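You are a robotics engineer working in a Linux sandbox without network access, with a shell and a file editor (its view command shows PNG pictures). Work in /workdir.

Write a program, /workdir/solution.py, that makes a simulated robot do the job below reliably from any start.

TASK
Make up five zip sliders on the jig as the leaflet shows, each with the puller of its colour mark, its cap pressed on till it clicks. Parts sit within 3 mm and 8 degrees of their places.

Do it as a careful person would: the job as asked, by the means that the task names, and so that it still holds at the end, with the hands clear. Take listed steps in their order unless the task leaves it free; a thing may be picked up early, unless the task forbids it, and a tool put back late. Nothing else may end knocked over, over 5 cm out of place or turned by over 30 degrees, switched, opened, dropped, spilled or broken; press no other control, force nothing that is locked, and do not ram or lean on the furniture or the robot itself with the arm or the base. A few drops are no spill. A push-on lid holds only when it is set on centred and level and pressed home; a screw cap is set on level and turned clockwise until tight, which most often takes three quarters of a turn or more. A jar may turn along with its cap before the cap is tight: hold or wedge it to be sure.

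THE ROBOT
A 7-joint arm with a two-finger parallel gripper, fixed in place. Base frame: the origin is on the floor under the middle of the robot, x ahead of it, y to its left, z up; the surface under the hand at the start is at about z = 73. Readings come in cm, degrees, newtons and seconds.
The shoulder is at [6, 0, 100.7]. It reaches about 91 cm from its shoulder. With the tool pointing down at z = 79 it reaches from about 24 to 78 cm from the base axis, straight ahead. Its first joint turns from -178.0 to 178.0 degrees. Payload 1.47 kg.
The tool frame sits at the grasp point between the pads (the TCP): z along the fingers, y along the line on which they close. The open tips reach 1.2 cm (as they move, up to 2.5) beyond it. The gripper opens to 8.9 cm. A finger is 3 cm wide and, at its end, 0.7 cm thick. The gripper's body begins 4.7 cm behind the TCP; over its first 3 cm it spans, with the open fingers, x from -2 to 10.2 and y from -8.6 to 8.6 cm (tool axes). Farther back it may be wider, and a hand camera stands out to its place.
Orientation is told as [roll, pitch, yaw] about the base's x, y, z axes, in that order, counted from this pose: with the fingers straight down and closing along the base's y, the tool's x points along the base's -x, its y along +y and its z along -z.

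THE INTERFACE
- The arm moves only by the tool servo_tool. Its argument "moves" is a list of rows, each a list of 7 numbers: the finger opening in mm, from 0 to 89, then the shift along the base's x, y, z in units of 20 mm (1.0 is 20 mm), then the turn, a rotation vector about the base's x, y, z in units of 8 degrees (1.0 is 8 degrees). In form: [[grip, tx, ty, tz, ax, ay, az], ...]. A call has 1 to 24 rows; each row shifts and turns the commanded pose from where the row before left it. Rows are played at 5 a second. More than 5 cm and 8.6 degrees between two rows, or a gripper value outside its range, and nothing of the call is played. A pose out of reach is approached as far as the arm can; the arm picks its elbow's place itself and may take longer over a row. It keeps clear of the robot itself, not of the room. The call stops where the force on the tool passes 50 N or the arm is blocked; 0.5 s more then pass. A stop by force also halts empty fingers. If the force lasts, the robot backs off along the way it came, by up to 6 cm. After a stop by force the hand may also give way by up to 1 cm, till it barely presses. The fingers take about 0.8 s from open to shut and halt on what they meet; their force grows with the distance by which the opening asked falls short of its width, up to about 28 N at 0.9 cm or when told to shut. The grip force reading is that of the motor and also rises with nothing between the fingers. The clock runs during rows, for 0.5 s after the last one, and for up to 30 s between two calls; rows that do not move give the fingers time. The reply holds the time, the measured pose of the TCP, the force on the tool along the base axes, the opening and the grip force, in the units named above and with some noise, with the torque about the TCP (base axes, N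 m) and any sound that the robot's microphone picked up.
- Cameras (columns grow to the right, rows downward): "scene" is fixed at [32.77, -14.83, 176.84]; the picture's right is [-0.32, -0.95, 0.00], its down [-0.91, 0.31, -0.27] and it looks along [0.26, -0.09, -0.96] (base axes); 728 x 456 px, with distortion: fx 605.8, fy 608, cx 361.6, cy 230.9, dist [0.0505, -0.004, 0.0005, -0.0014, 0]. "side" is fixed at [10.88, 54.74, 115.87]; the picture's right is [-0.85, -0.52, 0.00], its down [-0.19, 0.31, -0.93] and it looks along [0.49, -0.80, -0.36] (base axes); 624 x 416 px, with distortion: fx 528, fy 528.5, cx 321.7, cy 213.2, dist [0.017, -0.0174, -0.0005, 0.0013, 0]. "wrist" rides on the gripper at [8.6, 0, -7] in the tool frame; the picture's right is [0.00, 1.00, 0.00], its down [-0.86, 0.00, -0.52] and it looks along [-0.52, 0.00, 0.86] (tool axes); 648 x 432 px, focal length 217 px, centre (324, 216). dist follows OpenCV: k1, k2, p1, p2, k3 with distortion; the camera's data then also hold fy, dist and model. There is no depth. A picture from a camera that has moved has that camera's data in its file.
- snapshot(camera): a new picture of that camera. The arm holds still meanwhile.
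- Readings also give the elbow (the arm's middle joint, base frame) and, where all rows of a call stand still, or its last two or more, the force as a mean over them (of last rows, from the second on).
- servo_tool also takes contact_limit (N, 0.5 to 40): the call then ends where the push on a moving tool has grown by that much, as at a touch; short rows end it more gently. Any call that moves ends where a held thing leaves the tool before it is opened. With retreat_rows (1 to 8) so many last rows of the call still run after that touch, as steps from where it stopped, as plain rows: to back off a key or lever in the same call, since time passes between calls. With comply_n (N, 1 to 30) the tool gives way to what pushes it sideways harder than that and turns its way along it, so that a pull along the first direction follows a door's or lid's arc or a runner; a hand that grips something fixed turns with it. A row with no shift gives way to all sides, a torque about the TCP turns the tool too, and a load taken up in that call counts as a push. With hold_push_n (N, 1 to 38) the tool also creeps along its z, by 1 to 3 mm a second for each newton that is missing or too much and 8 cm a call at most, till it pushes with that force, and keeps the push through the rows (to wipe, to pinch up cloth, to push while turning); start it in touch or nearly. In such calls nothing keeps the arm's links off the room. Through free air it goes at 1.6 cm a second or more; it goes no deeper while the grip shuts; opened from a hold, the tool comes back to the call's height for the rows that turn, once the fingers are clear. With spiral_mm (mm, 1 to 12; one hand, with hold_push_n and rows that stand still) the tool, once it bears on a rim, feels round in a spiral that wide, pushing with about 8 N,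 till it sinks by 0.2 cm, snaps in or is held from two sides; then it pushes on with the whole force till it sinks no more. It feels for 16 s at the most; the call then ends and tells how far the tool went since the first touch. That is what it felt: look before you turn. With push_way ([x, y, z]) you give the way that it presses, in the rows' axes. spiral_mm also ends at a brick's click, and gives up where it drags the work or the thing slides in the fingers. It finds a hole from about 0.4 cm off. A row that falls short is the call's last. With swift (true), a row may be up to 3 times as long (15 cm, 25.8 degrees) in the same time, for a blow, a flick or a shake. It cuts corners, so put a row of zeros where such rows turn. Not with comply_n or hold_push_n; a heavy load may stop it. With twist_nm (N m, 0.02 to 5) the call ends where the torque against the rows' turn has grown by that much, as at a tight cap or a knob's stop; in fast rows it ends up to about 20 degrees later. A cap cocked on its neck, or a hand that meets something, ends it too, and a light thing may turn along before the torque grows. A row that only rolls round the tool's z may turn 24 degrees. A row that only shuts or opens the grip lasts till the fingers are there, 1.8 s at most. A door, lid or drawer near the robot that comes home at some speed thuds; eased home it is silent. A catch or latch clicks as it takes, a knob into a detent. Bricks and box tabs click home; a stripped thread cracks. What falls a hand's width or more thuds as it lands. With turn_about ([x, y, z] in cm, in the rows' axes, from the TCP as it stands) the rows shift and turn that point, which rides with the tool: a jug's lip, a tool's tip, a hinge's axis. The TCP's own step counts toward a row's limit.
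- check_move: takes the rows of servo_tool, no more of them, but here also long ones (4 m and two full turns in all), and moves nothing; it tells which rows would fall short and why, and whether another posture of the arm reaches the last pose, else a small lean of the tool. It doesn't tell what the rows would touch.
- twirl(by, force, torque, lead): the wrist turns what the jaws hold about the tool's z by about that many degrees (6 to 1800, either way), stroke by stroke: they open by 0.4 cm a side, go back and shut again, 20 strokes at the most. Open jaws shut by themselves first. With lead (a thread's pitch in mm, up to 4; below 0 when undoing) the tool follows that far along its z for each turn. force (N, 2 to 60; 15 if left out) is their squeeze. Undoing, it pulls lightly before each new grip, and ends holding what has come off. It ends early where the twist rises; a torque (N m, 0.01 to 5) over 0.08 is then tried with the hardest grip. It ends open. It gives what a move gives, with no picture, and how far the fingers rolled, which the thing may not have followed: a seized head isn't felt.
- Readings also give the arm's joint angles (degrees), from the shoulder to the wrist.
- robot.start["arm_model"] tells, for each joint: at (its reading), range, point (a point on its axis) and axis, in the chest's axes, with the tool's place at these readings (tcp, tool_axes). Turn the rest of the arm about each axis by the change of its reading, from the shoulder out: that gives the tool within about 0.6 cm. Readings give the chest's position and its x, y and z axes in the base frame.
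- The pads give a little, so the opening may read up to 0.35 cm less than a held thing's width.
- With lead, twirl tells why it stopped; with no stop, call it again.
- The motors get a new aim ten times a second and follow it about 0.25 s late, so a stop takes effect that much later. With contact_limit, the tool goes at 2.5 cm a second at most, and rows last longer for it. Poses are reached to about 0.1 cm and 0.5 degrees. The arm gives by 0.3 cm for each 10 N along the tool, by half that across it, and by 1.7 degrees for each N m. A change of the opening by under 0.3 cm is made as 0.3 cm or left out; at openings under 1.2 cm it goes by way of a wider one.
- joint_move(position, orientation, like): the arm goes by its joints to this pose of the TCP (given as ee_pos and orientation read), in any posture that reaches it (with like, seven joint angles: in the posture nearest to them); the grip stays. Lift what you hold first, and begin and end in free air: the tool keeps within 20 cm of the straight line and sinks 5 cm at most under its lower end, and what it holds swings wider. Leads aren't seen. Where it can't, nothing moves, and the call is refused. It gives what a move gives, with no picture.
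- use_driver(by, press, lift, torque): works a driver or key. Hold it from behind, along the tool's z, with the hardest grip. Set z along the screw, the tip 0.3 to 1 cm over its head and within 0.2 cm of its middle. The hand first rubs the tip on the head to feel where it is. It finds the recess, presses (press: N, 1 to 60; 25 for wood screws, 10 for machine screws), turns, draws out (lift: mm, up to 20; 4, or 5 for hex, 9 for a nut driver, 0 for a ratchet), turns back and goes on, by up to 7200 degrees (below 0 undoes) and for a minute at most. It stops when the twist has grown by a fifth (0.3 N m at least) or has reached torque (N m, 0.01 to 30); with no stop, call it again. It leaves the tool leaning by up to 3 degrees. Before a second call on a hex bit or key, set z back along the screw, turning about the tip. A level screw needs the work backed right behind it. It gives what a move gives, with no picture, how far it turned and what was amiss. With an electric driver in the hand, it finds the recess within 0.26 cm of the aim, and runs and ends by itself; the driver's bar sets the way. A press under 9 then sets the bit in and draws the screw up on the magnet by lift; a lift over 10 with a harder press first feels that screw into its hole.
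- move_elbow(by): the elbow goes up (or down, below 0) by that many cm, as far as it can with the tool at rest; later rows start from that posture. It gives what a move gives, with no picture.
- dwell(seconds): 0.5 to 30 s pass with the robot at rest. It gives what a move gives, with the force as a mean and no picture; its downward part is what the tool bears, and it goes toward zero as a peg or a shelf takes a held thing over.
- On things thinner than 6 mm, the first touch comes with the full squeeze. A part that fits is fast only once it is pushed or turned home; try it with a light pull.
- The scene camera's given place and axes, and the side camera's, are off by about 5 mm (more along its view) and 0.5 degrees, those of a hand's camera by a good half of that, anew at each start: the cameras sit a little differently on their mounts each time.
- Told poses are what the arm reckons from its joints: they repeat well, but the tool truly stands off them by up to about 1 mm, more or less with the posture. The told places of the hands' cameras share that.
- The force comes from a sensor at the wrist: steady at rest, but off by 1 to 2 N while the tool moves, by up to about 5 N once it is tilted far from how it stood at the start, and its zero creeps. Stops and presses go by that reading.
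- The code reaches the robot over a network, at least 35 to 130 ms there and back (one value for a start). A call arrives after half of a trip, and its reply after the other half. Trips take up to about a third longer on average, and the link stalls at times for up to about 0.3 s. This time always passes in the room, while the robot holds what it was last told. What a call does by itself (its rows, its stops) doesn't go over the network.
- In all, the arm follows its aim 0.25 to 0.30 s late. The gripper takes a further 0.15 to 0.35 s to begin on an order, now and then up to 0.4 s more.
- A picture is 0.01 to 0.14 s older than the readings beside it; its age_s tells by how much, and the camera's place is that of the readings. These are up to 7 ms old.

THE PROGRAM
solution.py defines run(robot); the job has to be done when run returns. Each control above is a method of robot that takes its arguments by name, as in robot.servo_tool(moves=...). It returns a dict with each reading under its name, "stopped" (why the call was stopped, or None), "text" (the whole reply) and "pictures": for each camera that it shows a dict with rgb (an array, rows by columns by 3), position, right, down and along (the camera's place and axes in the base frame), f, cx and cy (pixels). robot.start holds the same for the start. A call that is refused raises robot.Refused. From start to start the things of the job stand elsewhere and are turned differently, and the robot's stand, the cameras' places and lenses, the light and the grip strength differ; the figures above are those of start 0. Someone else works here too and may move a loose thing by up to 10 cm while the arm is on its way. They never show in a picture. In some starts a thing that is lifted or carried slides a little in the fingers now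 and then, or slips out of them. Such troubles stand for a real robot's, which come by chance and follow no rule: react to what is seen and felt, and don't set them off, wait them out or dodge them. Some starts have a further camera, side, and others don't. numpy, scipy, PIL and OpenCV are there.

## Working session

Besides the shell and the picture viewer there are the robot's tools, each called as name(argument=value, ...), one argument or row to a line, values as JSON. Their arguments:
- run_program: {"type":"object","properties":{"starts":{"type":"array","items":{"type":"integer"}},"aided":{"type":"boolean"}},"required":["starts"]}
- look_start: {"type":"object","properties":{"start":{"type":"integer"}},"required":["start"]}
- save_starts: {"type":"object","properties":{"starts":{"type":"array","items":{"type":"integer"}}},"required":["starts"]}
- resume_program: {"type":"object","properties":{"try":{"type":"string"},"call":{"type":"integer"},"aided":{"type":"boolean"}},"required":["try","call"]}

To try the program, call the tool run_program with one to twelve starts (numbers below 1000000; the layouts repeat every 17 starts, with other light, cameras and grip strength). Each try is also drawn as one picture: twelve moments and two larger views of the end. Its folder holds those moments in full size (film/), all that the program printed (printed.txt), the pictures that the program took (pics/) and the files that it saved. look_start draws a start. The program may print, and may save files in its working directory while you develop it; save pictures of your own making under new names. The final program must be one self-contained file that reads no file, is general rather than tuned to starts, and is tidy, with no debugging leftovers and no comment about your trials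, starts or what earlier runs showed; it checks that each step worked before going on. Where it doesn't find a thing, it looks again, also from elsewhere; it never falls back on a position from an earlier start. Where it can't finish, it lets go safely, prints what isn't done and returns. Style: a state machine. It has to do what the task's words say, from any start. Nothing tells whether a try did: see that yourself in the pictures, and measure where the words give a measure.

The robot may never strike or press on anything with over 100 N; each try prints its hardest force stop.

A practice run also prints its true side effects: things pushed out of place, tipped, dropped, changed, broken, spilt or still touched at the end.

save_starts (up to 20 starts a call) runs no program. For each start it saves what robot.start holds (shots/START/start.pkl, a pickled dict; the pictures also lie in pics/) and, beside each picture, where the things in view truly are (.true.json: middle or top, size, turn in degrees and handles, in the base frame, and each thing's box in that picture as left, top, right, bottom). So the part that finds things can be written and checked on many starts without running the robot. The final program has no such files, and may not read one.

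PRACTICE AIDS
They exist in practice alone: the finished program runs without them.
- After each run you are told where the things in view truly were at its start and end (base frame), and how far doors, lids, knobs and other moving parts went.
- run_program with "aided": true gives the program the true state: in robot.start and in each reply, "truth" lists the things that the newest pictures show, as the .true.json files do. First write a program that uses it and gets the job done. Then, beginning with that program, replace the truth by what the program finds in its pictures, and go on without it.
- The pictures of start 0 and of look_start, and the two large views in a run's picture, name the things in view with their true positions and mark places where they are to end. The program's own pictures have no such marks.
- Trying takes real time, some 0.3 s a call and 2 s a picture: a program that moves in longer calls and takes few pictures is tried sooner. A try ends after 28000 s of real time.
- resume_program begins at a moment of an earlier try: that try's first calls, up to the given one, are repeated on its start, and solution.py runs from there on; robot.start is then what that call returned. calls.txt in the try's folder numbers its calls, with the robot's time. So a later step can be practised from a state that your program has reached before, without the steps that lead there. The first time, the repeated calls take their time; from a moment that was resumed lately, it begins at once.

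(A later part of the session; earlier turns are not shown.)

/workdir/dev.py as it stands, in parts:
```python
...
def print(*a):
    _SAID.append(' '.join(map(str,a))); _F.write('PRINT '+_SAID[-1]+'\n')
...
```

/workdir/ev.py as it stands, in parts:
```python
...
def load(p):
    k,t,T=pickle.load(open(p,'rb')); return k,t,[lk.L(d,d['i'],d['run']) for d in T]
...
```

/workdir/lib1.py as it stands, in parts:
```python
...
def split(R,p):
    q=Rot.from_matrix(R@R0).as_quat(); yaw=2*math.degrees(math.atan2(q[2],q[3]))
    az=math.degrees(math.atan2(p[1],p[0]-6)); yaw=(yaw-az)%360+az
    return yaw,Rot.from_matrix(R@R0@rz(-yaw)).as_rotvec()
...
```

run_program(
  starts=[138,139,140,141,142,143,144,145,146,147,148,149],
)

```text
start 138: the program ran to its end; ended at 962 s after 650 calls; force stops 0; side effects: none; picture: runs/036_start138/film.png
truly, at the start (base frame, cm): zip slider middle [70.4, 12.1, 74.8], turned 39.0 degrees; red enamel puller middle [52.7, -38.9, 74.8], turned -87.0 degrees; zip slider middle [59.6, 18.5, 74.8], turned 99.0 degrees; yellow enamel puller middle [63.7, -33.5, 74.8], turned -91.0 degrees; zip slider middle [69.2, 20.2, 74.8], turned -68.0 degrees; green enamel puller middle [52.7, -44.9, 74.8], turned -88.0 degrees; zip slider middle [46.5, -13.9, 74.6], turned 41.0 degrees; blue enamel puller middle [52.7, -33.0, 74.8], turned -90.0 degrees; zip slider middle [62.9, 11.9, 74.8], turned 13.0 degrees; orange enamel puller middle [63.7, -40.4, 74.8], turned -88.0 degrees; slider cap middle [71.7, -0.9, 74.3], turned 134.0 degrees; slider cap middle [45.9, 24.3, 73.5], turned -163.0 degrees; slider cap middle [52.5, 20.6, 74.3], turned -90.0 degrees; slider cap middle [73.6, 6.8, 74.1], turned 122.0 degrees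; slider cap middle [53.6, 14.0, 74.3], turned 8.0 degrees
truly, at the end (base frame, cm): zip slider middle [59.1, -18.1, 75.6], turned -90.0 degrees; red enamel puller middle [61.5, -1.3, 75.9], turned -90.0 degrees; zip slider middle [59.1, -1.3, 75.6], turned -90.0 degrees; yellow enamel puller middle [61.5, -6.9, 75.9], turned -90.0 degrees; zip slider middle [59.1, -23.7, 75.6], turned -90.0 degrees; green enamel puller middle [61.6, -12.5, 75.9], turned -90.0 degrees; zip slider middle [59.1, -6.9, 75.6], turned -90.0 degrees; blue enamel puller middle [61.5, -18.1, 75.9], turned -89.0 degrees; zip slider middle [59.1, -12.5, 75.6], turned -90.0 degrees; orange enamel puller middle [61.5, -23.7, 75.9], turned -91.0 degrees; slider cap middle [59.2, -1.3, 76.6], turned -90.0 degrees; slider cap middle [59.2, -23.7, 76.6], turned 90.0 degrees; slider cap middle [59.2, -18.1, 76.6], turned -91.0 degrees; slider cap middle [59.2, -12.5, 76.6], turned 90.0 degrees; slider cap middle [59.2, -6.9, 76.6], turned -91.0 degrees; slider jig middle [59.4, -12.5, 74.8], turned -90.0 degrees
LOCATE: a cap was not seen well
LOCATE: a cap was not seen well
LOCATE: a cap was not seen well
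LOCATE: a cap was not seen well
LOCATE: a cap was not seen well
LOCATE: a cap was not seen well
All five zip sliders are made up.

start 139: the program ran to its end; ended at 978 s after 633 calls; force stops 0; side effects: none; picture: runs/036_start139/film.png
truly, at the start (base frame, cm): zip slider middle [47.3, 31.3, 74.4], turned 34.0 degrees; red enamel puller middle [52.7, -33.9, 74.8], turned -87.0 degrees; zip slider middle [55.3, 31.5, 74.3], turned -167.0 degrees; yellow enamel puller middle [63.7, -28.5, 74.8], turned -91.0 degrees; zip slider middle [71.4, 25.4, 74.8], turned -46.0 degrees; green enamel puller middle [52.7, -39.9, 74.8], turned -88.0 degrees; zip slider middle [47.0, -13.1, 74.8], turned 131.0 degrees; blue enamel puller middle [52.7, -28.0, 74.8], turned -90.0 degrees; zip slider middle [46.1, 9.9, 74.5], turned -106.0 degrees; orange enamel puller middle [63.7, -35.4, 74.8], turned -88.0 degrees; slider cap middle [75.1, 4.1, 73.4], turned 153.0 degrees; slider cap middle [57.0, 26.8, 74.3], turned 175.0 degrees; slider cap middle [58.3, 9.7, 74.3], turned -161.0 degrees; slider cap middle [70.8, -12.4, 74.3], turned -21.0 degrees; slider cap middle [53.6, 12.1, 74.3], turned 13.0 degrees; slider jig middle [59.3, -7.5, 74.8], turned -90.0 degrees
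truly, at the end (base frame, cm): zip slider middle [59.1, -18.8, 75.6], turned -88.0 degrees; red enamel puller middle [61.5, 3.6, 75.9], turned -90.0 degrees; zip slider middle [59.1, -13.2, 75.6], turned -90.0 degrees; yellow enamel puller middle [61.5, -2.1, 75.9], turned -91.0 degrees; zip slider middle [59.1, -7.6, 75.6], turned -89.0 degrees; green enamel puller middle [61.5, -7.5, 75.9], turned -90.0 degrees; zip slider middle [59.1, -1.9, 75.6], turned -90.0 degrees; blue enamel puller middle [61.5, -13.2, 75.9], turned -91.0 degrees; zip slider middle [59.1, 3.7, 75.6], turned -90.0 degrees; orange enamel puller middle [61.5, -18.8, 75.9], turned -90.0 degrees; slider cap middle [59.2, -13.2, 76.6], turned 90.0 degrees; slider cap middle [59.2, -18.8, 76.6], turned 91.0 degrees; slider cap middle [59.2, -1.9, 76.6], turned -89.0 degrees; slider cap middle [59.2, 3.7, 76.6], turned -90.0 degrees; slider cap middle [59.2, -7.6, 76.6], turned -90.0 degrees; slider jig middle [59.4, -7.5, 74.8], turned -90.0 degrees
All five zip sliders are made up.

start 140: the program ran to its end; ended at 797 s after 538 calls; force stops 0; side effects: none; picture: runs/036_start140/film.png
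truly, at the start (base frame, cm): zip slider middle [46.0, 6.8, 74.4], turned 166.0 degrees; red enamel puller middle [52.7, -38.9, 74.8], turned -87.0 degrees; zip slider middle [63.6, 22.5, 74.8], turned 5.0 degrees; yellow enamel puller middle [63.7, -33.5, 74.8], turned -91.0 degrees; zip slider middle [56.0, 6.7, 74.8], turned 13.0 degrees; green enamel puller middle [52.7, -44.9, 74.8], turned -88.0 degrees; zip slider middle [45.5, -17.4, 74.3], turned -94.0 degrees; blue enamel puller middle [52.7, -33.0, 74.8], turned -90.0 degrees; zip slider middle [61.5, 13.5, 74.8], turned 43.0 degrees; orange enamel puller middle [63.7, -40.4, 74.8], turned -88.0 degrees; slider cap middle [68.0, 6.3, 74.3], turned 115.0 degrees; slider cap middle [53.9, 26.4, 73.4], turned 156.0 degrees; slider cap middle [69.8, 23.0, 74.3], turned -93.0 degrees; slider cap middle [72.5, -1.2, 74.3], turned -165.0 degrees; slider cap middle [71.1, 16.0, 74.3], turned -146.0 degrees; slider jig middle [59.3, -12.5, 74.8], turned -90.0 degrees
truly, at the end (base frame, cm): zip slider middle [59.1, -1.3, 75.6], turned -90.0 degrees; red enamel puller middle [61.6, -1.4, 75.9], turned -90.0 degrees; zip slider middle [59.1, -23.7, 75.6], turned -89.0 degrees; yellow enamel puller middle [61.6, -6.9, 75.9], turned -90.0 degrees; zip slider middle [59.1, -6.9, 75.6], turned -90.0 degrees; green enamel puller middle [61.5, -12.5, 75.9], turned -90.0 degrees; zip slider middle [59.1, -12.5, 75.6], turned -90.0 degrees; blue enamel puller middle [61.5, -18.2, 75.9], turned -89.0 degrees; zip slider middle [59.1, -18.2, 75.6], turned -89.0 degrees; orange enamel puller middle [61.5, -23.8, 75.9], turned -89.0 degrees; slider cap middle [59.2, -6.9, 76.6], turned 90.0 degrees; slider cap middle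 [59.2, -18.2, 76.6], turned 90.0 degrees; slider cap middle [59.2, -23.7, 76.6], turned -91.0 degrees; slider cap middle [59.2, -1.3, 76.6], turned -90.0 degrees; slider cap middle [59.2, -12.5, 76.6], turned -91.0 degrees; slider jig middle [59.4, -12.5, 74.8], turned -90.0 degrees
All five zip sliders are made up.

start 141: the program ran to its end; ended at 746 s after 520 calls; force stops 0; side effects: none; picture: runs/036_start141/film.png
truly, at the start (base frame, cm): zip slider middle [60.5, 23.4, 74.8], turned -173.0 degrees; red enamel puller middle [52.7, -38.9, 74.8], turned -87.0 degrees; zip slider middle [50.4, 24.7, 74.8], turned -43.0 degrees; yellow enamel puller middle [63.7, -33.5, 74.8], turned -91.0 degrees; zip slider middle [70.7, 21.4, 74.8], turned 74.0 degrees; green enamel puller middle [52.7, -44.9, 74.8], turned -88.0 degrees; zip slider middle [50.2, -21.3, 74.8], turned 5.0 degrees; blue enamel puller middle [52.7, -33.0, 74.8], turned -90.0 degrees; zip slider middle [49.3, -7.0, 74.8], turned -68.0 degrees; orange enamel puller middle [63.7, -40.4, 74.8], turned -88.0 degrees; slider cap middle [74.5, -13.5, 73.4], turned 175.0 degrees; slider cap middle [49.4, 14.2, 74.3], turned -135.0 degrees; slider cap middle [66.5, 24.8, 74.3], turned -145.0 degrees; slider cap middle [68.9, -15.8, 74.3], turned 73.0 degrees; slider cap middle [55.8, 22.5, 74.3], turned 8.0 degrees; slider jig middle [59.3, -12.5, 74.8], turned -90.0 degrees
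truly, at the end (base frame, cm): zip slider middle [59.1, -1.4, 75.6], turned -89.0 degrees; red enamel puller middle [61.5, -1.3, 75.9], turned -90.0 degrees; zip slider middle [59.1, -23.7, 75.6], turned -89.0 degrees; yellow enamel puller middle [61.5, -6.9, 75.9], turned -91.0 degrees; zip slider middle [59.1, -18.1, 75.6], turned -90.0 degrees; green enamel puller middle [61.5, -12.4, 75.9], turned -89.0 degrees; zip slider middle [59.1, -12.5, 75.6], turned -90.0 degrees; blue enamel puller middle [61.6, -18.1, 75.9], turned -89.0 degrees; zip slider middle [59.1, -6.9, 75.6], turned -91.0 degrees; orange enamel puller middle [61.5, -23.7, 75.9], turned -90.0 degrees; slider cap middle [59.2, -12.5, 76.6], turned 90.0 degrees; slider cap middle [59.2, -6.9, 76.6], turned -90.0 degrees; slider cap middle [59.2, -23.7, 76.6], turned -90.0 degrees; slider cap middle [59.2, -1.4, 76.6], turned 90.0 degrees; slider cap middle [59.2, -18.1, 76.6], turned -90.0 degrees; slider jig middle [59.4, -12.5, 74.8], turned -90.0 degrees
All five zip sliders are made up.

start 142: the program ran to its end; ended at 834 s after 571 calls; force stops 0; side effects: none; picture: runs/036_start142/film.png
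truly, at the start (base frame, cm): zip slider middle [60.8, 17.5, 74.8], turned -88.0 degrees; red enamel puller middle [52.7, -38.9, 74.8], turned -87.0 degrees; zip slider middle [46.1, -3.6, 74.4], turned -20.0 degrees; yellow enamel puller middle [63.7, -33.5, 74.8], turned -91.0 degrees; zip slider middle [47.2, 17.5, 74.8], turned 174.0 degrees; green enamel puller middle [52.7, -44.9, 74.8], turned -88.0 degrees; zip slider middle [74.0, 10.2, 74.4], turned 167.0 degrees; blue enamel puller middle [52.7, -33.0, 74.8], turned -90.0 degrees; zip slider middle [47.5, 2.0, 74.8], turned -20.0 degrees; orange enamel puller middle [63.7, -40.4, 74.8], turned -88.0 degrees; slider cap middle [68.6, -23.6, 74.3], turned 25.0 degrees; slider cap middle [71.3, 18.1, 74.3], turned 147.0 degrees; slider cap middle [60.8, 13.7, 74.3], turned 151.0 degrees; slider cap middle [72.6, -22.5, 74.3], turned 21.0 degrees; slider cap middle [67.0, 22.2, 74.3], turned 80.0 degrees; slider jig middle [59.3, -12.5, 74.8], turned -90.0 degrees
truly, at the end (base frame, cm): zip slider middle [59.1, -18.2, 75.6], turned -90.0 degrees; red enamel puller middle [61.5, -1.3, 75.9], turned -90.0 degrees; zip slider middle [59.1, -12.6, 75.6], turned -88.0 degrees; yellow enamel puller middle [61.6, -6.8, 75.9], turned -90.0 degrees; zip slider middle [59.1, -1.3, 75.6], turned -90.0 degrees; green enamel puller middle [61.5, -12.5, 75.9], turned -90.0 degrees; zip slider middle [59.1, -23.7, 75.6], turned -90.0 degrees; blue enamel puller middle [61.5, -18.1, 75.9], turned -89.0 degrees; zip slider middle [59.1, -6.9, 75.6], turned -90.0 degrees; orange enamel puller middle [61.6, -23.7, 75.9], turned -90.0 degrees; slider cap middle [59.2, -1.3, 76.6], turned 90.0 degrees; slider cap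 middle [59.2, -18.2, 76.6], turned 90.0 degrees; slider cap middle [59.2, -6.9, 76.6], turned 90.0 degrees; slider cap middle [59.2, -12.6, 76.6], turned 90.0 degrees; slider cap middle [59.2, -23.7, 76.6], turned 90.0 degrees; slider jig middle [59.4, -12.5, 74.8], turned -90.0 degrees
All five zip sliders are made up.

start 143: the program ran to its end; ended at 953 s after 653 calls; force stops 0; side effects: none; picture: runs/036_start143/film.png
truly, at the start (base frame, cm): zip slider middle [48.1, -30.1, 74.8], turned 158.0 degrees; red enamel puller middle [52.7, -48.9, 74.8], turned -87.0 degrees; zip slider middle [69.8, 13.4, 74.8], turned -64.0 degrees; yellow enamel puller middle [63.7, -43.5, 74.8], turned -91.0 degrees; zip slider middle [62.2, 5.0, 74.8], turned 40.0 degrees; green enamel puller middle [52.7, -54.9, 74.8], turned -88.0 degrees; zip slider middle [46.2, 8.7, 74.5], turned -175.0 degrees; blue enamel puller middle [52.7, -43.0, 74.8], turned -90.0 degrees; zip slider middle [49.7, 16.3, 73.9], turned -87.0 degrees; orange enamel puller middle [63.7, -50.4, 74.8], turned -88.0 degrees; slider cap middle [74.3, -12.1, 73.4], turned -101.0 degrees; slider cap middle [71.4, 7.1, 74.3], turned -11.0 degrees; slider cap middle [50.6, -20.3, 74.3], turned 18.0 degrees; slider cap middle [69.0, -24.1, 74.3], turned 118.0 degrees; slider cap middle [57.1, 6.3, 74.3], turned -97.0 degrees; slider jig middle [59.3, -22.5, 74.8], turned -90.0 degrees
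truly, at the end (base frame, cm): zip slider middle [59.1, -17.0, 75.6], turned -89.0 degrees; red enamel puller middle [61.5, -11.3, 75.9], turned -90.0 degrees; zip slider middle [59.1, -22.6, 75.6], turned -90.0 degrees; yellow enamel puller middle [61.5, -17.0, 75.9], turned -90.0 degrees; zip slider middle [59.1, -11.3, 75.6], turned -90.0 degrees; green enamel puller middle [61.5, -22.5, 75.9], turned -91.0 degrees; zip slider middle [59.1, -33.8, 75.6], turned -90.0 degrees; blue enamel puller middle [61.6, -28.2, 75.9], turned -90.0 degrees; zip slider middle [59.1, -28.2, 75.6], turned -90.0 degrees; orange enamel puller middle [61.5, -33.8, 75.9], turned -89.0 degrees; slider cap middle [59.2, -28.2, 76.6], turned 90.0 degrees; slider cap middle [59.2, -33.8, 76.6], turned -90.0 degrees; slider cap middle [59.2, -11.3, 76.6], turned 90.0 degrees; slider cap middle [59.2, -22.6, 76.6], turned 89.0 degrees; slider cap middle [59.2, -17.0, 76.6], turned -90.0 degrees; slider jig middle [59.4, -22.5, 74.8], turned -90.0 degrees
PICK_UP: the slider slipped out of the fingers
REGRIP: the slider slipped out of the fingers
REGRIP: the slider slipped out of the fingers
All five zip sliders are made up.

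start 144: the program ran to its end; ended at 937 s after 625 calls; force stops 0; side effects: none; picture: runs/036_start144/film.png
truly, at the start (base frame, cm): zip slider middle [46.1, -0.7, 74.4], turned -28.0 degrees; red enamel puller middle [52.7, -38.9, 74.8], turned -87.0 degrees; zip slider middle [48.0, -6.0, 74.8], turned -53.0 degrees; yellow enamel puller middle [63.7, -33.5, 74.8], turned -91.0 degrees; zip slider middle [57.6, 15.2, 74.8], turned 56.0 degrees; green enamel puller middle [52.7, -44.9, 74.8], turned -88.0 degrees; zip slider middle [65.0, 23.7, 74.8], turned -110.0 degrees; blue enamel puller middle [52.7, -33.0, 74.8], turned -90.0 degrees; zip slider middle [72.0, 21.3, 74.8], turned -75.0 degrees; orange enamel puller middle [63.7, -40.4, 74.8], turned -88.0 degrees; slider cap middle [75.1, -20.0, 73.4], turned 156.0 degrees; slider cap middle [47.1, 17.1, 74.3], turned 91.0 degrees; slider cap middle [73.6, 12.2, 74.0], turned 93.0 degrees; slider cap middle [69.7, -9.6, 74.3], turned -134.0 degrees; slider cap middle [56.9, 9.0, 74.3], turned -78.0 degrees; slider jig middle [59.3, -12.5, 74.8], turned -90.0 degrees
truly, at the end (base frame, cm): zip slider middle [59.1, -12.6, 75.6], turned -90.0 degrees; red enamel puller middle [61.5, -1.2, 75.9], turned -89.0 degrees; zip slider middle [59.1, -7.0, 75.6], turned -90.0 degrees; yellow enamel puller middle [61.5, -6.9, 75.9], turned -89.0 degrees; zip slider middle [59.1, -1.4, 75.6], turned -88.0 degrees; green enamel puller middle [61.5, -12.5, 75.9], turned -89.0 degrees; zip slider middle [59.1, -18.1, 75.6], turned -90.0 degrees; blue enamel puller middle [61.5, -18.1, 75.9], turned -90.0 degrees; zip slider middle [59.1, -23.8, 75.6], turned -89.0 degrees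; orange enamel puller middle [61.5, -23.7, 75.9], turned -89.0 degrees; slider cap middle [59.2, -12.6, 76.6], turned 90.0 degrees; slider cap middle [59.2, -23.8, 76.6], turned 90.0 degrees; slider cap middle [59.2, -18.1, 76.6], turned 91.0 degrees; slider cap middle [59.2, -1.4, 76.6], turned -91.0 degrees; slider cap middle [59.2, -7.0, 76.6], turned -91.0 degrees; slider jig middle [59.4, -12.5, 74.8], turned -90.0 degrees
All five zip sliders are made up.

start 145: the program ran to its end; ended at 932 s after 620 calls; force stops 0; side effects: none; picture: runs/036_start145/film.png
truly, at the start (base frame, cm): zip slider middle [62.8, 26.2, 74.4], turned 69.0 degrees; red enamel puller middle [52.7, -38.9, 74.8], turned -87.0 degrees; zip slider middle [46.0, -4.0, 74.3], turned 10.0 degrees; yellow enamel puller middle [63.7, -33.5, 74.8], turned -91.0 degrees; zip slider middle [69.3, 12.4, 74.8], turned 162.0 degrees; green enamel puller middle [52.7, -44.9, 74.8], turned -88.0 degrees; zip slider middle [48.1, 10.0, 74.8], turned -36.0 degrees; blue enamel puller middle [52.7, -33.0, 74.8], turned -90.0 degrees; zip slider middle [49.6, 1.3, 74.8], turned 102.0 degrees; orange enamel puller middle [63.7, -40.4, 74.8], turned -88.0 degrees; slider cap middle [70.1, 2.4, 74.3], turned 64.0 degrees; slider cap middle [70.9, 22.8, 74.3], turned -34.0 degrees; slider cap middle [56.4, 24.4, 74.3], turned -73.0 degrees; slider cap middle [74.1, -17.0, 73.9], turned 124.0 degrees; slider cap middle [55.7, 18.4, 74.3], turned 158.0 degrees; slider jig middle [59.3, -12.5, 74.8], turned -90.0 degrees
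truly, at the end (base frame, cm): zip slider middle [59.1, -23.8, 75.6], turned -90.0 degrees; red enamel puller middle [61.6, -1.3, 75.9], turned -90.0 degrees; zip slider middle [59.1, -12.5, 75.6], turned -90.0 degrees; yellow enamel puller middle [61.6, -6.9, 75.9], turned -90.0 degrees; zip slider middle [59.1, -18.1, 75.6], turned -90.0 degrees; green enamel puller middle [61.6, -12.5, 75.9], turned -89.0 degrees; zip slider middle [59.1, -1.3, 75.6], turned -90.0 degrees; blue enamel puller middle [61.6, -18.1, 75.9], turned -90.0 degrees; zip slider middle [59.1, -6.9, 75.6], turned -91.0 degrees; orange enamel puller middle [61.5, -23.8, 75.9], turned -90.0 degrees; slider cap middle [59.2, -6.9, 76.6], turned 90.0 degrees; slider cap middle [59.2, -23.8, 76.6], turned -91.0 degrees; slider cap middle [59.2, -18.1, 76.6], turned -91.0 degrees; slider cap middle [59.2, -1.3, 76.6], turned 88.0 degrees; slider cap middle [59.2, -12.5, 76.6], turned 88.0 degrees; slider jig middle [59.4, -12.5, 74.8], turned -90.0 degrees
REGRIP: the slider slipped out of the fingers
LAY_ON: the puller slipped out of the fingers
REGRIP: the cap slipped out of the fingers
All five zip sliders are made up.

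start 146: the program ran to its end; ended at 791 s after 523 calls; force stops 0; side effects: none; picture: runs/036_start146/film.png
truly, at the start (base frame, cm): zip slider middle [51.3, 21.3, 74.8], turned 92.0 degrees; red enamel puller middle [52.7, -28.9, 74.8], turned -87.0 degrees; zip slider middle [61.1, 27.9, 74.8], turned 146.0 degrees; yellow enamel puller middle [63.7, -23.5, 74.8], turned -91.0 degrees; zip slider middle [47.3, 5.8, 74.8], turned -28.0 degrees; green enamel puller middle [52.7, -34.9, 74.8], turned -88.0 degrees; zip slider middle [46.1, -9.1, 74.4], turned 10.0 degrees; blue enamel puller middle [52.7, -23.0, 74.8], turned -90.0 degrees; zip slider middle [46.0, 23.3, 74.5], turned -133.0 degrees; orange enamel puller middle [63.7, -30.4, 74.8], turned -88.0 degrees; slider cap middle [72.5, 16.2, 74.3], turned -137.0 degrees; slider cap middle [48.7, 17.3, 74.3], turned 64.0 degrees; slider cap middle [61.9, 35.4, 74.1], turned -169.0 degrees; slider cap middle [72.1, 2.9, 74.3], turned -116.0 degrees; slider cap middle [50.6, 31.1, 74.3], turned -90.0 degrees
truly, at the end (base frame, cm): zip slider middle [59.1, 8.7, 75.6], turned -90.0 degrees; red enamel puller middle [61.5, 8.8, 75.9], turned -90.0 degrees; zip slider middle [59.1, -2.5, 75.6], turned -90.0 degrees; yellow enamel puller middle [61.5, 3.1, 75.9], turned -90.0 degrees; zip slider middle [59.1, 3.1, 75.6], turned -90.0 degrees; green enamel puller middle [61.5, -2.5, 75.9], turned -90.0 degrees; zip slider middle [59.1, -8.1, 75.6], turned -90.0 degrees; blue enamel puller middle [61.6, -8.1, 75.9], turned -90.0 degrees; zip slider middle [59.1, -13.7, 75.6], turned -92.0 degrees; orange enamel puller middle [61.5, -13.7, 75.9], turned -90.0 degrees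; slider cap middle [59.2, -2.5, 76.6], turned 91.0 degrees; slider cap middle [59.2, 3.1, 76.6], turned 89.0 degrees; slider cap middle [59.2, -13.7, 76.6], turned 90.0 degrees; slider cap middle [59.2, 8.7, 76.6], turned 90.0 degrees; slider cap middle [59.2, -8.1, 76.6], turned -90.0 degrees; slider jig middle [59.4, -2.5, 74.8], turned -90.0 degrees
All five zip sliders are made up.

start 147: the program ran to its end; ended at 873 s after 599 calls; force stops 0; side effects: none; picture: runs/036_start147/film.png
truly, at the start (base frame, cm): zip slider middle [70.9, 9.5, 74.8], turned 101.0 degrees; red enamel puller middle [52.7, -38.9, 74.8], turned -87.0 degrees; zip slider middle [74.1, 17.6, 74.3], turned -12.0 degrees; yellow enamel puller middle [63.7, -33.5, 74.8], turned -91.0 degrees; zip slider middle [45.9, 21.4, 74.4], turned -37.0 degrees; green enamel puller middle [52.7, -44.9, 74.8], turned -88.0 degrees; zip slider middle [46.4, -9.8, 74.6], turned 118.0 degrees; blue enamel puller middle [52.7, -33.0, 74.8], turned -90.0 degrees; zip slider middle [59.8, 12.2, 74.8], turned 172.0 degrees; orange enamel puller middle [63.7, -40.4, 74.8], turned -88.0 degrees; slider cap middle [72.2, -7.6, 74.3], turned -96.0 degrees; slider cap middle [61.6, 22.2, 74.3], turned -147.0 degrees; slider cap middle [53.3, 5.1, 74.3], turned 12.0 degrees; slider cap middle [71.0, -2.0, 74.3], turned -151.0 degrees; slider cap middle [67.1, 14.7, 74.3], turned -104.0 degrees
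truly, at the end (base frame, cm): zip slider middle [59.1, -18.2, 75.6], turned -90.0 degrees; red enamel puller middle [61.5, -1.2, 75.9], turned -90.0 degrees; zip slider middle [59.1, -23.7, 75.6], turned -90.0 degrees; yellow enamel puller middle [61.5, -6.8, 75.9], turned -89.0 degrees; zip slider middle [59.1, -1.3, 75.6], turned -90.0 degrees; green enamel puller middle [61.5, -12.4, 75.9], turned -93.0 degrees; zip slider middle [59.1, -7.0, 75.6], turned -89.0 degrees; blue enamel puller middle [61.5, -18.1, 75.9], turned -89.0 degrees; zip slider middle [59.1, -12.5, 75.6], turned -90.0 degrees; orange enamel puller middle [61.5, -23.7, 75.9], turned -90.0 degrees; slider cap middle [59.2, -12.5, 76.6], turned 90.0 degrees; slider cap middle [59.2, -23.7, 76.6], turned -91.0 degrees; slider cap middle [59.2, -1.3, 76.6], turned 90.0 degrees; slider cap middle [59.2, -7.0, 76.6], turned -91.0 degrees; slider cap middle [59.2, -18.2, 76.6], turned -90.0 degrees; slider jig middle [59.4, -12.5, 74.8], turned -90.0 degrees
All five zip sliders are made up.

start 148: the program ran to its end; ended at 848 s after 584 calls; force stops 0; side effects: none; picture: runs/036_start148/film.png
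truly, at the start (base frame, cm): zip slider middle [53.8, -13.1, 74.8], turned -74.0 degrees; red enamel puller middle [57.7, -38.9, 74.8], turned -87.0 degrees; zip slider middle [52.4, 26.5, 74.3], turned 124.0 degrees; yellow enamel puller middle [68.7, -33.5, 74.8], turned -91.0 degrees; zip slider middle [66.9, 26.1, 74.4], turned 54.0 degrees; green enamel puller middle [57.7, -44.9, 74.8], turned -88.0 degrees; zip slider middle [75.3, 22.4, 74.8], turned -149.0 degrees; blue enamel puller middle [57.7, -33.0, 74.8], turned -90.0 degrees; zip slider middle [53.9, 5.3, 74.8], turned 79.0 degrees; orange enamel puller middle [68.7, -40.4, 74.8], turned -88.0 degrees; slider cap middle [74.1, -10.3, 74.3], turned 132.0 degrees; slider cap middle [61.8, 11.5, 74.3], turned -42.0 degrees; slider cap middle [60.3, 20.5, 74.3], turned -116.0 degrees; slider cap middle [74.3, -16.6, 74.3], turned -161.0 degrees; slider cap middle [66.1, 17.0, 74.3], turned 28.0 degrees; slider jig middle [64.3, -12.5, 74.8], turned -90.0 degrees
truly, at the end (base frame, cm): zip slider middle [64.1, -7.0, 75.6], turned -90.0 degrees; red enamel puller middle [66.5, -1.2, 75.9], turned -90.0 degrees; zip slider middle [64.1, -23.8, 75.6], turned -88.0 degrees; yellow enamel puller middle [66.5, -6.9, 75.9], turned -90.0 degrees; zip slider middle [64.1, -12.6, 75.6], turned -88.0 degrees; green enamel puller middle [66.6, -12.4, 75.9], turned -90.0 degrees; zip slider middle [64.1, -18.1, 75.6], turned -91.0 degrees; blue enamel puller middle [66.5, -18.1, 75.9], turned -90.0 degrees; zip slider middle [64.1, -1.4, 75.6], turned -88.0 degrees; orange enamel puller middle [66.6, -23.9, 75.9], turned -90.0 degrees; slider cap middle [64.2, -12.6, 76.6], turned 90.0 degrees; slider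 cap middle [64.2, -7.0, 76.6], turned -90.0 degrees; slider cap middle [64.2, -23.8, 76.6], turned -90.0 degrees; slider cap middle [64.2, -1.4, 76.6], turned -90.0 degrees; slider cap middle [64.2, -18.1, 76.6], turned 91.0 degrees; slider jig middle [64.4, -12.5, 74.8], turned -90.0 degrees
All five zip sliders are made up.

start 149: the program ran to its end; ended at 940 s after 621 calls; force stops 0; side effects: none; picture: runs/036_start149/film.png
truly, at the start (base frame, cm): zip slider middle [56.4, 12.6, 74.8], turned 76.0 degrees; red enamel puller middle [52.7, -38.9, 74.8], turned -87.0 degrees; zip slider middle [46.2, -4.6, 74.5], turned 116.0 degrees; yellow enamel puller middle [63.7, -33.5, 74.8], turned -91.0 degrees; zip slider middle [65.5, 26.4, 74.4], turned 165.0 degrees; green enamel puller middle [52.7, -44.9, 74.8], turned -88.0 degrees; zip slider middle [45.9, 11.0, 74.4], turned 79.0 degrees; blue enamel puller middle [52.7, -33.0, 74.8], turned -90.0 degrees; zip slider middle [50.3, 25.5, 74.6], turned 22.0 degrees; orange enamel puller middle [63.7, -40.4, 74.8], turned -88.0 degrees; slider cap middle [70.1, -5.3, 74.3], turned 161.0 degrees; slider cap middle [46.4, 15.3, 74.0], turned -126.0 degrees; slider cap middle [65.0, 21.4, 74.3], turned 19.0 degrees; slider cap middle [73.7, 5.4, 74.0], turned -88.0 degrees; slider cap middle [71.5, 17.8, 74.3], turned 74.0 degrees; slider jig middle [59.3, -12.5, 74.8], turned -90.0 degrees
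truly, at the end (base frame, cm): zip slider middle [59.1, -12.6, 75.6], turned -88.0 degrees; red enamel puller middle [61.6, -1.2, 75.9], turned -90.0 degrees; zip slider middle [59.1, -6.9, 75.6], turned -90.0 degrees; yellow enamel puller middle [61.6, -6.9, 75.9], turned -90.0 degrees; zip slider middle [59.1, -18.2, 75.6], turned -89.0 degrees; green enamel puller middle [61.6, -12.6, 75.9], turned -89.0 degrees; zip slider middle [59.1, -1.4, 75.6], turned -89.0 degrees; blue enamel puller middle [61.6, -18.2, 75.9], turned -90.0 degrees; zip slider middle [59.1, -23.8, 75.6], turned -90.0 degrees; orange enamel puller middle [61.5, -23.7, 75.9], turned -90.0 degrees; slider cap middle [59.2, -1.4, 76.6], turned 89.0 degrees; slider cap middle [59.2, -6.9, 76.6], turned 91.0 degrees; slider cap middle [59.2, -18.2, 76.6], turned 90.0 degrees; slider cap middle [59.2, -12.6, 76.6], turned 90.0 degrees; slider cap middle [59.2, -23.8, 76.6], turned 89.0 degrees; slider jig middle [59.4, -12.5, 74.8], turned -90.0 degrees
All five zip sliders are made up.
```

View /workdir/runs/036_start138/film.png

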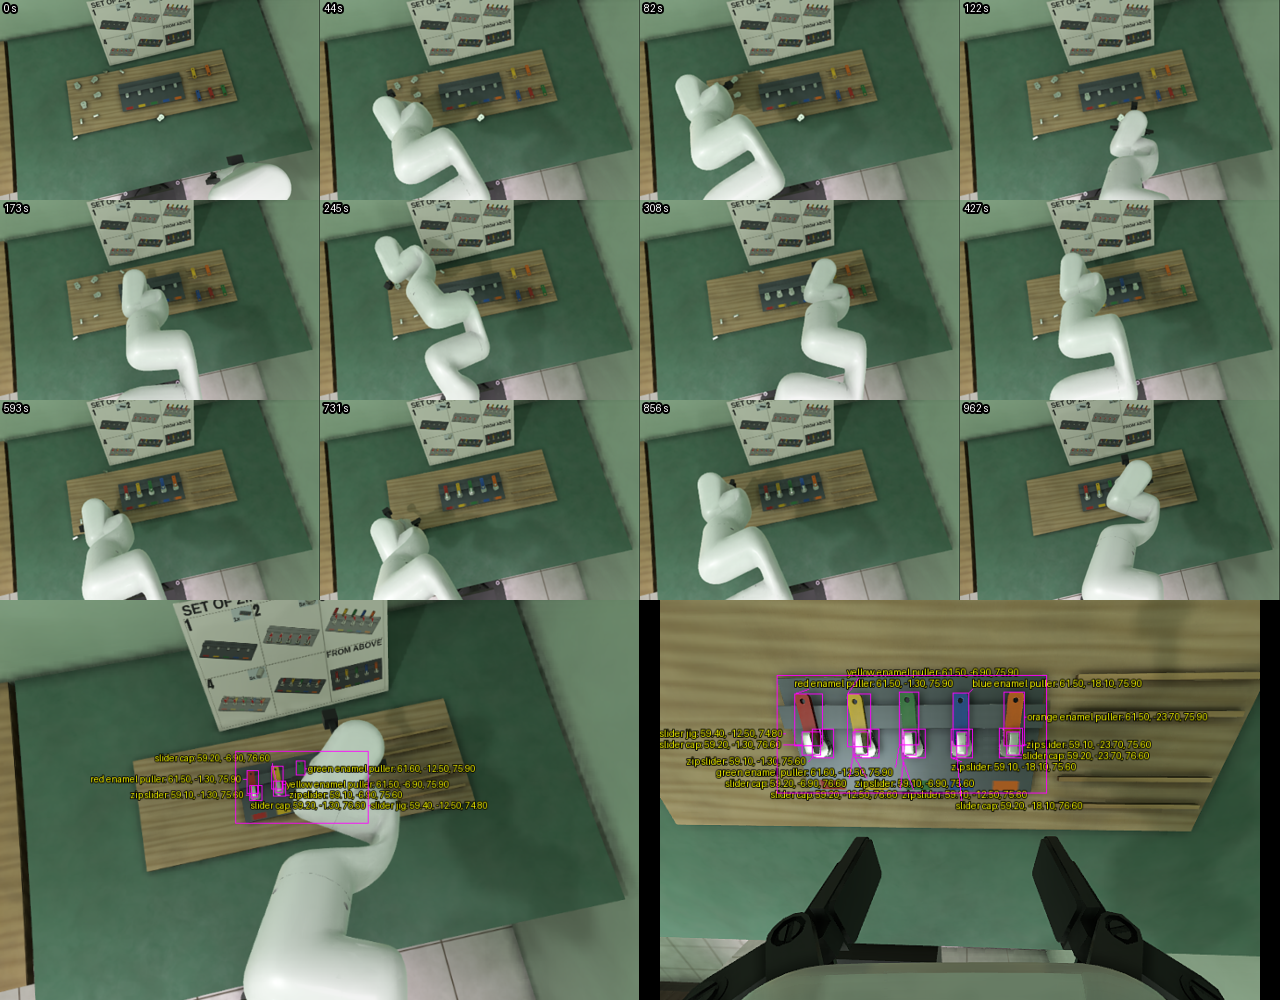

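```bash
cd /workdir; ls runs/036_start138 runs/036_start138/pics | head -20; ls runs/036_start138/pics | wc -l; python - <<'EOF'
import json,glob
for f in sorted(glob.glob('runs/036_start138/pics/*wrist*.json')):
    d=json.load(open(f)); print(f.split('/')[-1][:4],[round(x) for x in d.get('position',[])],end='; ')
EOF
```

```text
runs/036_start138:
calls.txt
film
film.png
pics
printed.txt
solution.py

runs/036_start138/pics:
000_scene.json
000_scene.png
000_side.json
000_side.png
000_wrist.json
000_wrist.png
004_wrist.json
004_wrist.png
006_wrist.json
006_wrist.png
012_wrist.json
264
000_ [12, -30, 108]; 004_ [58, -5, 112]; 006_ [62, -12, 92]; 012_ [61, -12, 86]; 015_ [60, -17, 87]; 017_ [60, -7, 87]; 020_ [51, -12, 98]; 022_ [51, -37, 98]; 024_ [64, -37, 98]; 027_ [64, -12, 98]; 029_ [64, 16, 98]; 031_ [51, 16, 98]; 034_ [61, 19, 86]; 036_ [60, 24, 86]; 038_ [63, 15, 86]; 054_ [60, 20, 86]; 056_ [60, 26, 86]; 058_ [63, 16, 86]; 072_ [64, -1, 85]; 085_ [62, -1, 88]; 087_ [48, -14, 85]; 089_ [51, -10, 85]; 092_ [47, -19, 85]; 112_ [44, -17, 86]; 114_ [45, -13, 85]; 117_ [41, -22, 85]; 131_ [64, -7, 85]; 142_ [62, -7, 88]; 146_ [63, 12, 86]; 148_ [64, 17, 86]; 150_ [66, 8, 86]; 163_ [64, -12, 85]; 174_ [62, -13, 88]; 177_ [70, 12, 86]; 179_ [72, 18, 86]; 181_ [74, 8, 86]; 194_ [64, -18, 85]; 205_ [62, -19, 88]; 208_ [69, 20, 86]; 210_ [70, 26, 86]; 212_ [73, 16, 86]; 225_ [64, -24, 85]; 236_ [60, -24, 88]; 239_ [54, -34, 86]; 241_ [57, -30, 86]; 243_ [52, -38, 86]; 257_ [42, -33, 85]; 259_ [46, -30, 85]; 261_ [39, -37, 85]; 272_ [70, -18, 87]; 280_ [62, -19, 88]; 282_ [64, -33, 88]; 284_ [68, -30, 86]; 286_ [63, -39, 86]; 299_ [70, -7, 87]; 308_ [62, -7, 88]; 310_ [53, -39, 86]; 312_ [58, -37, 86]; 314_ [51, -44, 86]; 324_ [70, -1, 87]; 332_ [62, -1, 88]; 335_ [64, -40,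 86]; 337_ [69, -38, 86]; 339_ [63, -46, 86]; 352_ [42, -41, 85]; 354_ [46, -39, 85]; 356_ [39, -45, 85]; 367_ [70, -24, 87]; 375_ [60, -24, 88]; 377_ [53, -45, 86]; 379_ [58, -43, 86]; 381_ [51, -50, 86]; 393_ [70, -13, 87]; 401_ [62, -13, 88]; 403_ [72, -1, 87]; 406_ [69, 5, 86]; 408_ [78, -4, 87]; 426_ [64, -1, 84]; 441_ [62, -1, 88]; 443_ [55, 14, 86]; 446_ [47, 16, 86]; 448_ [60, 17, 86]; 461_ [64, -7, 84]; 478_ [62, -7, 88]; 482_ [73, 7, 86]; 484_ [70, 13, 85]; 486_ [80, 5, 92]; 501_ [64, 7, 87]; 503_ [70, 12, 86]; 505_ [63, 1, 86]; 519_ [64, -13, 84]; 540_ [62, -13, 88]; 543_ [54, 21, 86]; 545_ [55, 27, 86]; 547_ [55, 14, 86]; 560_ [64, -18, 84]; 575_ [62, -19, 88]; 577_ [47, 25, 86]; 579_ [39, 25, 85]; 581_ [51, 29, 85]; 596_ [53, 21, 86]; 598_ [47, 24, 86]; 600_ [60, 21, 86]; 603_ [54, 21, 86]; 605_ [47, 24, 86]; 607_ [60, 21, 86]; 610_ [54, 20, 86]; 612_ [47, 24, 86]; 614_ [60, 21, 86]; 617_ [54, 21, 86]; 619_ [47, 24, 86]; 621_ [60, 21, 86]; 624_ [54, 21, 86]; 626_ [47, 24, 86]; 628_ [60, 21, 86]; 632_ [54, 20, 86]; 634_ [47, 24, 86]; 636_ [60, 21, 86]; 639_ [54, 21, 86]; 641_ [47, 24, 86]; 643_ [60, 21, 86]; 662_ [54, 20, 86]; 664_ [52, 28, 86]; 666_ [58, 15, 86]; 678_ [64, -24, 84]; 696_ [60, -24, 88]; 698_ [62, -1, 88]; 700_ [62, -7, 88]; 702_ [62, -13, 88]; 704_ [62, -19, 88]; 
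```

```bash
cd /workdir; python - <<'EOF'
import cv2,numpy as np,json
rows=[]
for grp in (('577','579','581'),('596','598','600'),('662','664','666')):
    row=[]
    for n in grp:
        im=cv2.imread(f'runs/036_start138/pics/{n}_wrist.png'); d=json.load(open(f'runs/036_start138/pics/{n}_wrist.json'))
        p=np.array([45.9,24.3,73.5] if n<'590' else [53.2,20.3,74.3])-d['position']
        x,y,z=[p@np.array(d[k]) for k in('right','down','along')]; u,v=int(d['cx']+d['f']*x/z),int(d['cy']+d['f']*y/z)
        im=cv2.copyMakeBorder(im,60,60,60,60,0); row.append(cv2.resize(im[v+15:v+105,u:u+120],None,fx=3.3,fy=3.3,interpolation=cv2.INTER_CUBIC))
    rows.append(np.hstack(row))
cv2.imwrite('v/c138.png',np.vstack(rows))
EOF
sed -n 590,600p runs/036_start138/calls.txt
```

```text
590 871.1 s snapshot
591 875.5 s servo_tool
592 878.3 s servo_tool
593 879.9 s servo_tool
594 880.8 s servo_tool
595 881.9 s servo_tool
596 887.3 s servo_tool
597 890.5 s servo_tool
598 891.5 s servo_tool
599 892.5 s servo_tool
600 893.5 s servo_tool
```

View /workdir/v/c138.png

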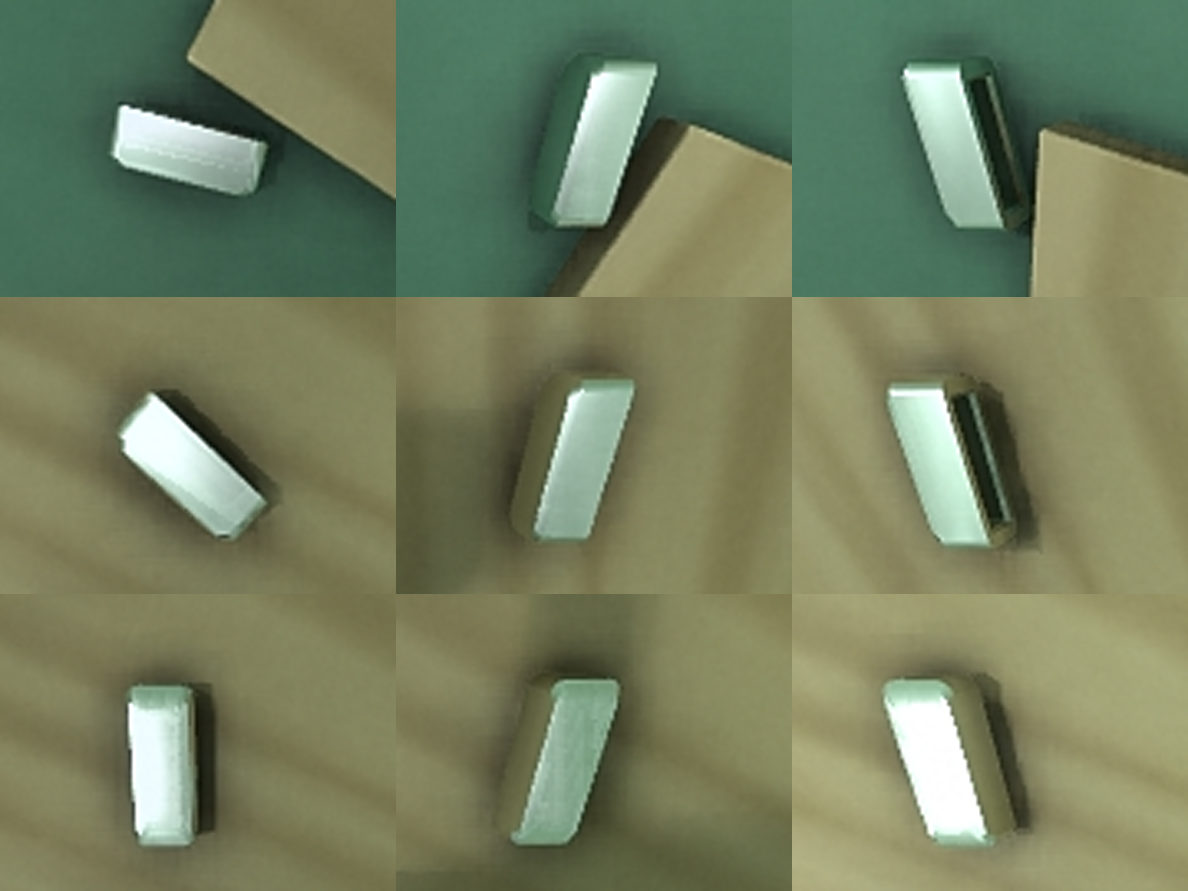

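```bash
cd /workdir; echo side-lying; grep -h "PLAN cap" runs/0[123]*/log.txt | grep "roll True" | sed 's/.*match \([0-9.]*\).*/\1/' | sort | uniq -c | tr '\n' ' '; echo; echo upright; grep -h "PLAN cap" runs/0[123]*/log.txt | grep "REGRIP" | sed 's/.*match \([0-9.]*\).*/\1/' | sort | uniq -c | tr '\n' ' '; echo; echo other; grep -h "PLAN cap" runs/0[123]*/log.txt | grep "SET_DOWN roll False" | sed 's/.*match \([0-9.]*\).*/\1/' | sort | uniq -c | tr '\n' ' '; echo; echo sliders;  grep -h "PLAN slider" runs/0[123]*/log.txt | sed 's/.*match \([0-9.]*\).*/\1/' | sort | uniq -c | head -12| tr '\n' ' '; echo; echo pullers;  grep -h "PLAN puller" runs/0[123]*/log.txt | sed 's/.*match \([0-9.]*\).*/\1/' | sort | uniq -c | head -12| tr '\n' ' '; echo; grep -B3 "SETBACK.*not seen well" runs/0[123]*/log.txt | grep -E "identify|SETBACK" | cut -c1-150 | tail -30; grep -n -A22 "def cap_shape\|^CAP" src/b_shapes.py | head -60
```

```text
side-lying
      2 0.57       1 0.58       2 0.59       3 0.60       3 0.62       6 0.63       3 0.64       3 0.65       1 0.66       1 0.67       2 0.68       1 0.70       1 0.75       3 0.78       2 0.79       3 0.80       2 0.81       2 0.83       4 0.84       1 0.85       1 0.86       1 0.87 
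upright
      1 0.69       1 0.71       3 0.72       1 0.73       1 0.74       1 0.75       6 0.76       3 0.77       7 0.78       9 0.79      12 0.80      11 0.81      16 0.82      13 0.83      13 0.84      28 0.85      33 0.86      32 0.87      33 0.88      26 0.89      18 0.90      28 0.91       7 0.92       3 0.93       1 0.94 
other
      1 0.64       2 0.70       1 0.72       1 0.73       2 0.77       6 0.78       5 0.79       2 0.80       3 0.81       5 0.82       3 0.83       8 0.84       4 0.85       8 0.86      10 0.87       9 0.88       4 0.89       7 0.90       1 0.91       7 0.92       1 0.93 
sliders
      1 0.60       3 0.64       3 0.67       1 0.68       5 0.69       1 0.70       3 0.71       4 0.72       9 0.73      16 0.74      16 0.75      28 0.76 
pullers
      1 0.56       1 0.59       1 0.60       3 0.61       3 0.62       4 0.64       6 0.65       6 0.66       1 0.67      12 0.68      15 0.69      17 0.70 
runs/012_start1/log.txt-  identify (False, 'slider', [57.0, 9.95, 75.37], ((0.58), (2.1)))
runs/012_start1/log.txt:  SETBACK a slider was not seen well
runs/012_start1/log.txt-  identify (False, 'slider', [57.29, 9.98, 75.67], ((0.47), (0.8)))
runs/012_start1/log.txt:  SETBACK a slider was not seen well
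runs/012_start1/log.txt-  identify (False, 'slider', [57.27, 10.04, 75.67], ((0.46), (0.7)))
runs/012_start1/log.txt:  SETBACK a slider was not seen well
runs/019_start24/log.txt-  identify (True, 'cap', [58.9, -22.41, 76.59], ((0.51), (0.7)))
runs/019_start24/log.txt:  SETBACK a cap was not seen well
runs/019_start24/log.txt-  identify (False, 'cap', [59.06, -20.9, 75.19], ((0.83), (2.2)))
runs/019_start24/log.txt:  SETBACK a cap was not seen well
runs/019_start24/log.txt-  identify (True, 'cap', [59.25, -21.1, 75.19], ((0.48), (0.9)))
runs/019_start24/log.txt:  SETBACK a cap was not seen well
runs/019_start32/log.txt-  identify (False, 'cap', [58.3, -10.99, 74.37], ((0.49), (1.3)))
runs/019_start32/log.txt:  SETBACK a cap was not seen well
runs/019_start32/log.txt-  identify (False, 'cap', [58.38, -11.09, 75.17], ((0.46), (1.1)))
runs/019_start32/log.txt:  SETBACK a cap was not seen well
runs/020_start22/log.txt-  identify (True, 'puller', [59.88, -23.62, 76.8], ((0.55), (1.2)))
runs/020_start22/log.txt:  SETBACK a puller was not seen well
runs/020_start32/log.txt-  identify (True, 'cap', [57.92, 29.88, 74.38], ((0.53), (1.7)))
runs/020_start32/log.txt:  SETBACK a cap was not seen well
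117:def cap_shape():
118-    shape = Shape(0.2)
119-    shape.body(rounded(*HALF['cap'], 0, 0.0), rounded(1.19, 0.46, 0, HEIGHT['cap']), shiny=1.0, trim=0.12)
120-    shape.outline(rounded(0.99, 0.33, 0, 0.0), face=-UP, plain=1.0, trim=0.05)
121-    return shape
122-
123-
124-JIG, BOARD, LEAFLET = jig_shape(), board_shape(), leaflet_shape()
125-SHAPES = {'slider': slider_shape(), 'puller': puller_shape(), 'cap': cap_shape()}
126-BODIES = {kind: np.vstack([shape.points, shape.points * (1, 1, 0)]) for kind, shape in SHAPES.items()}
127-
128-
```

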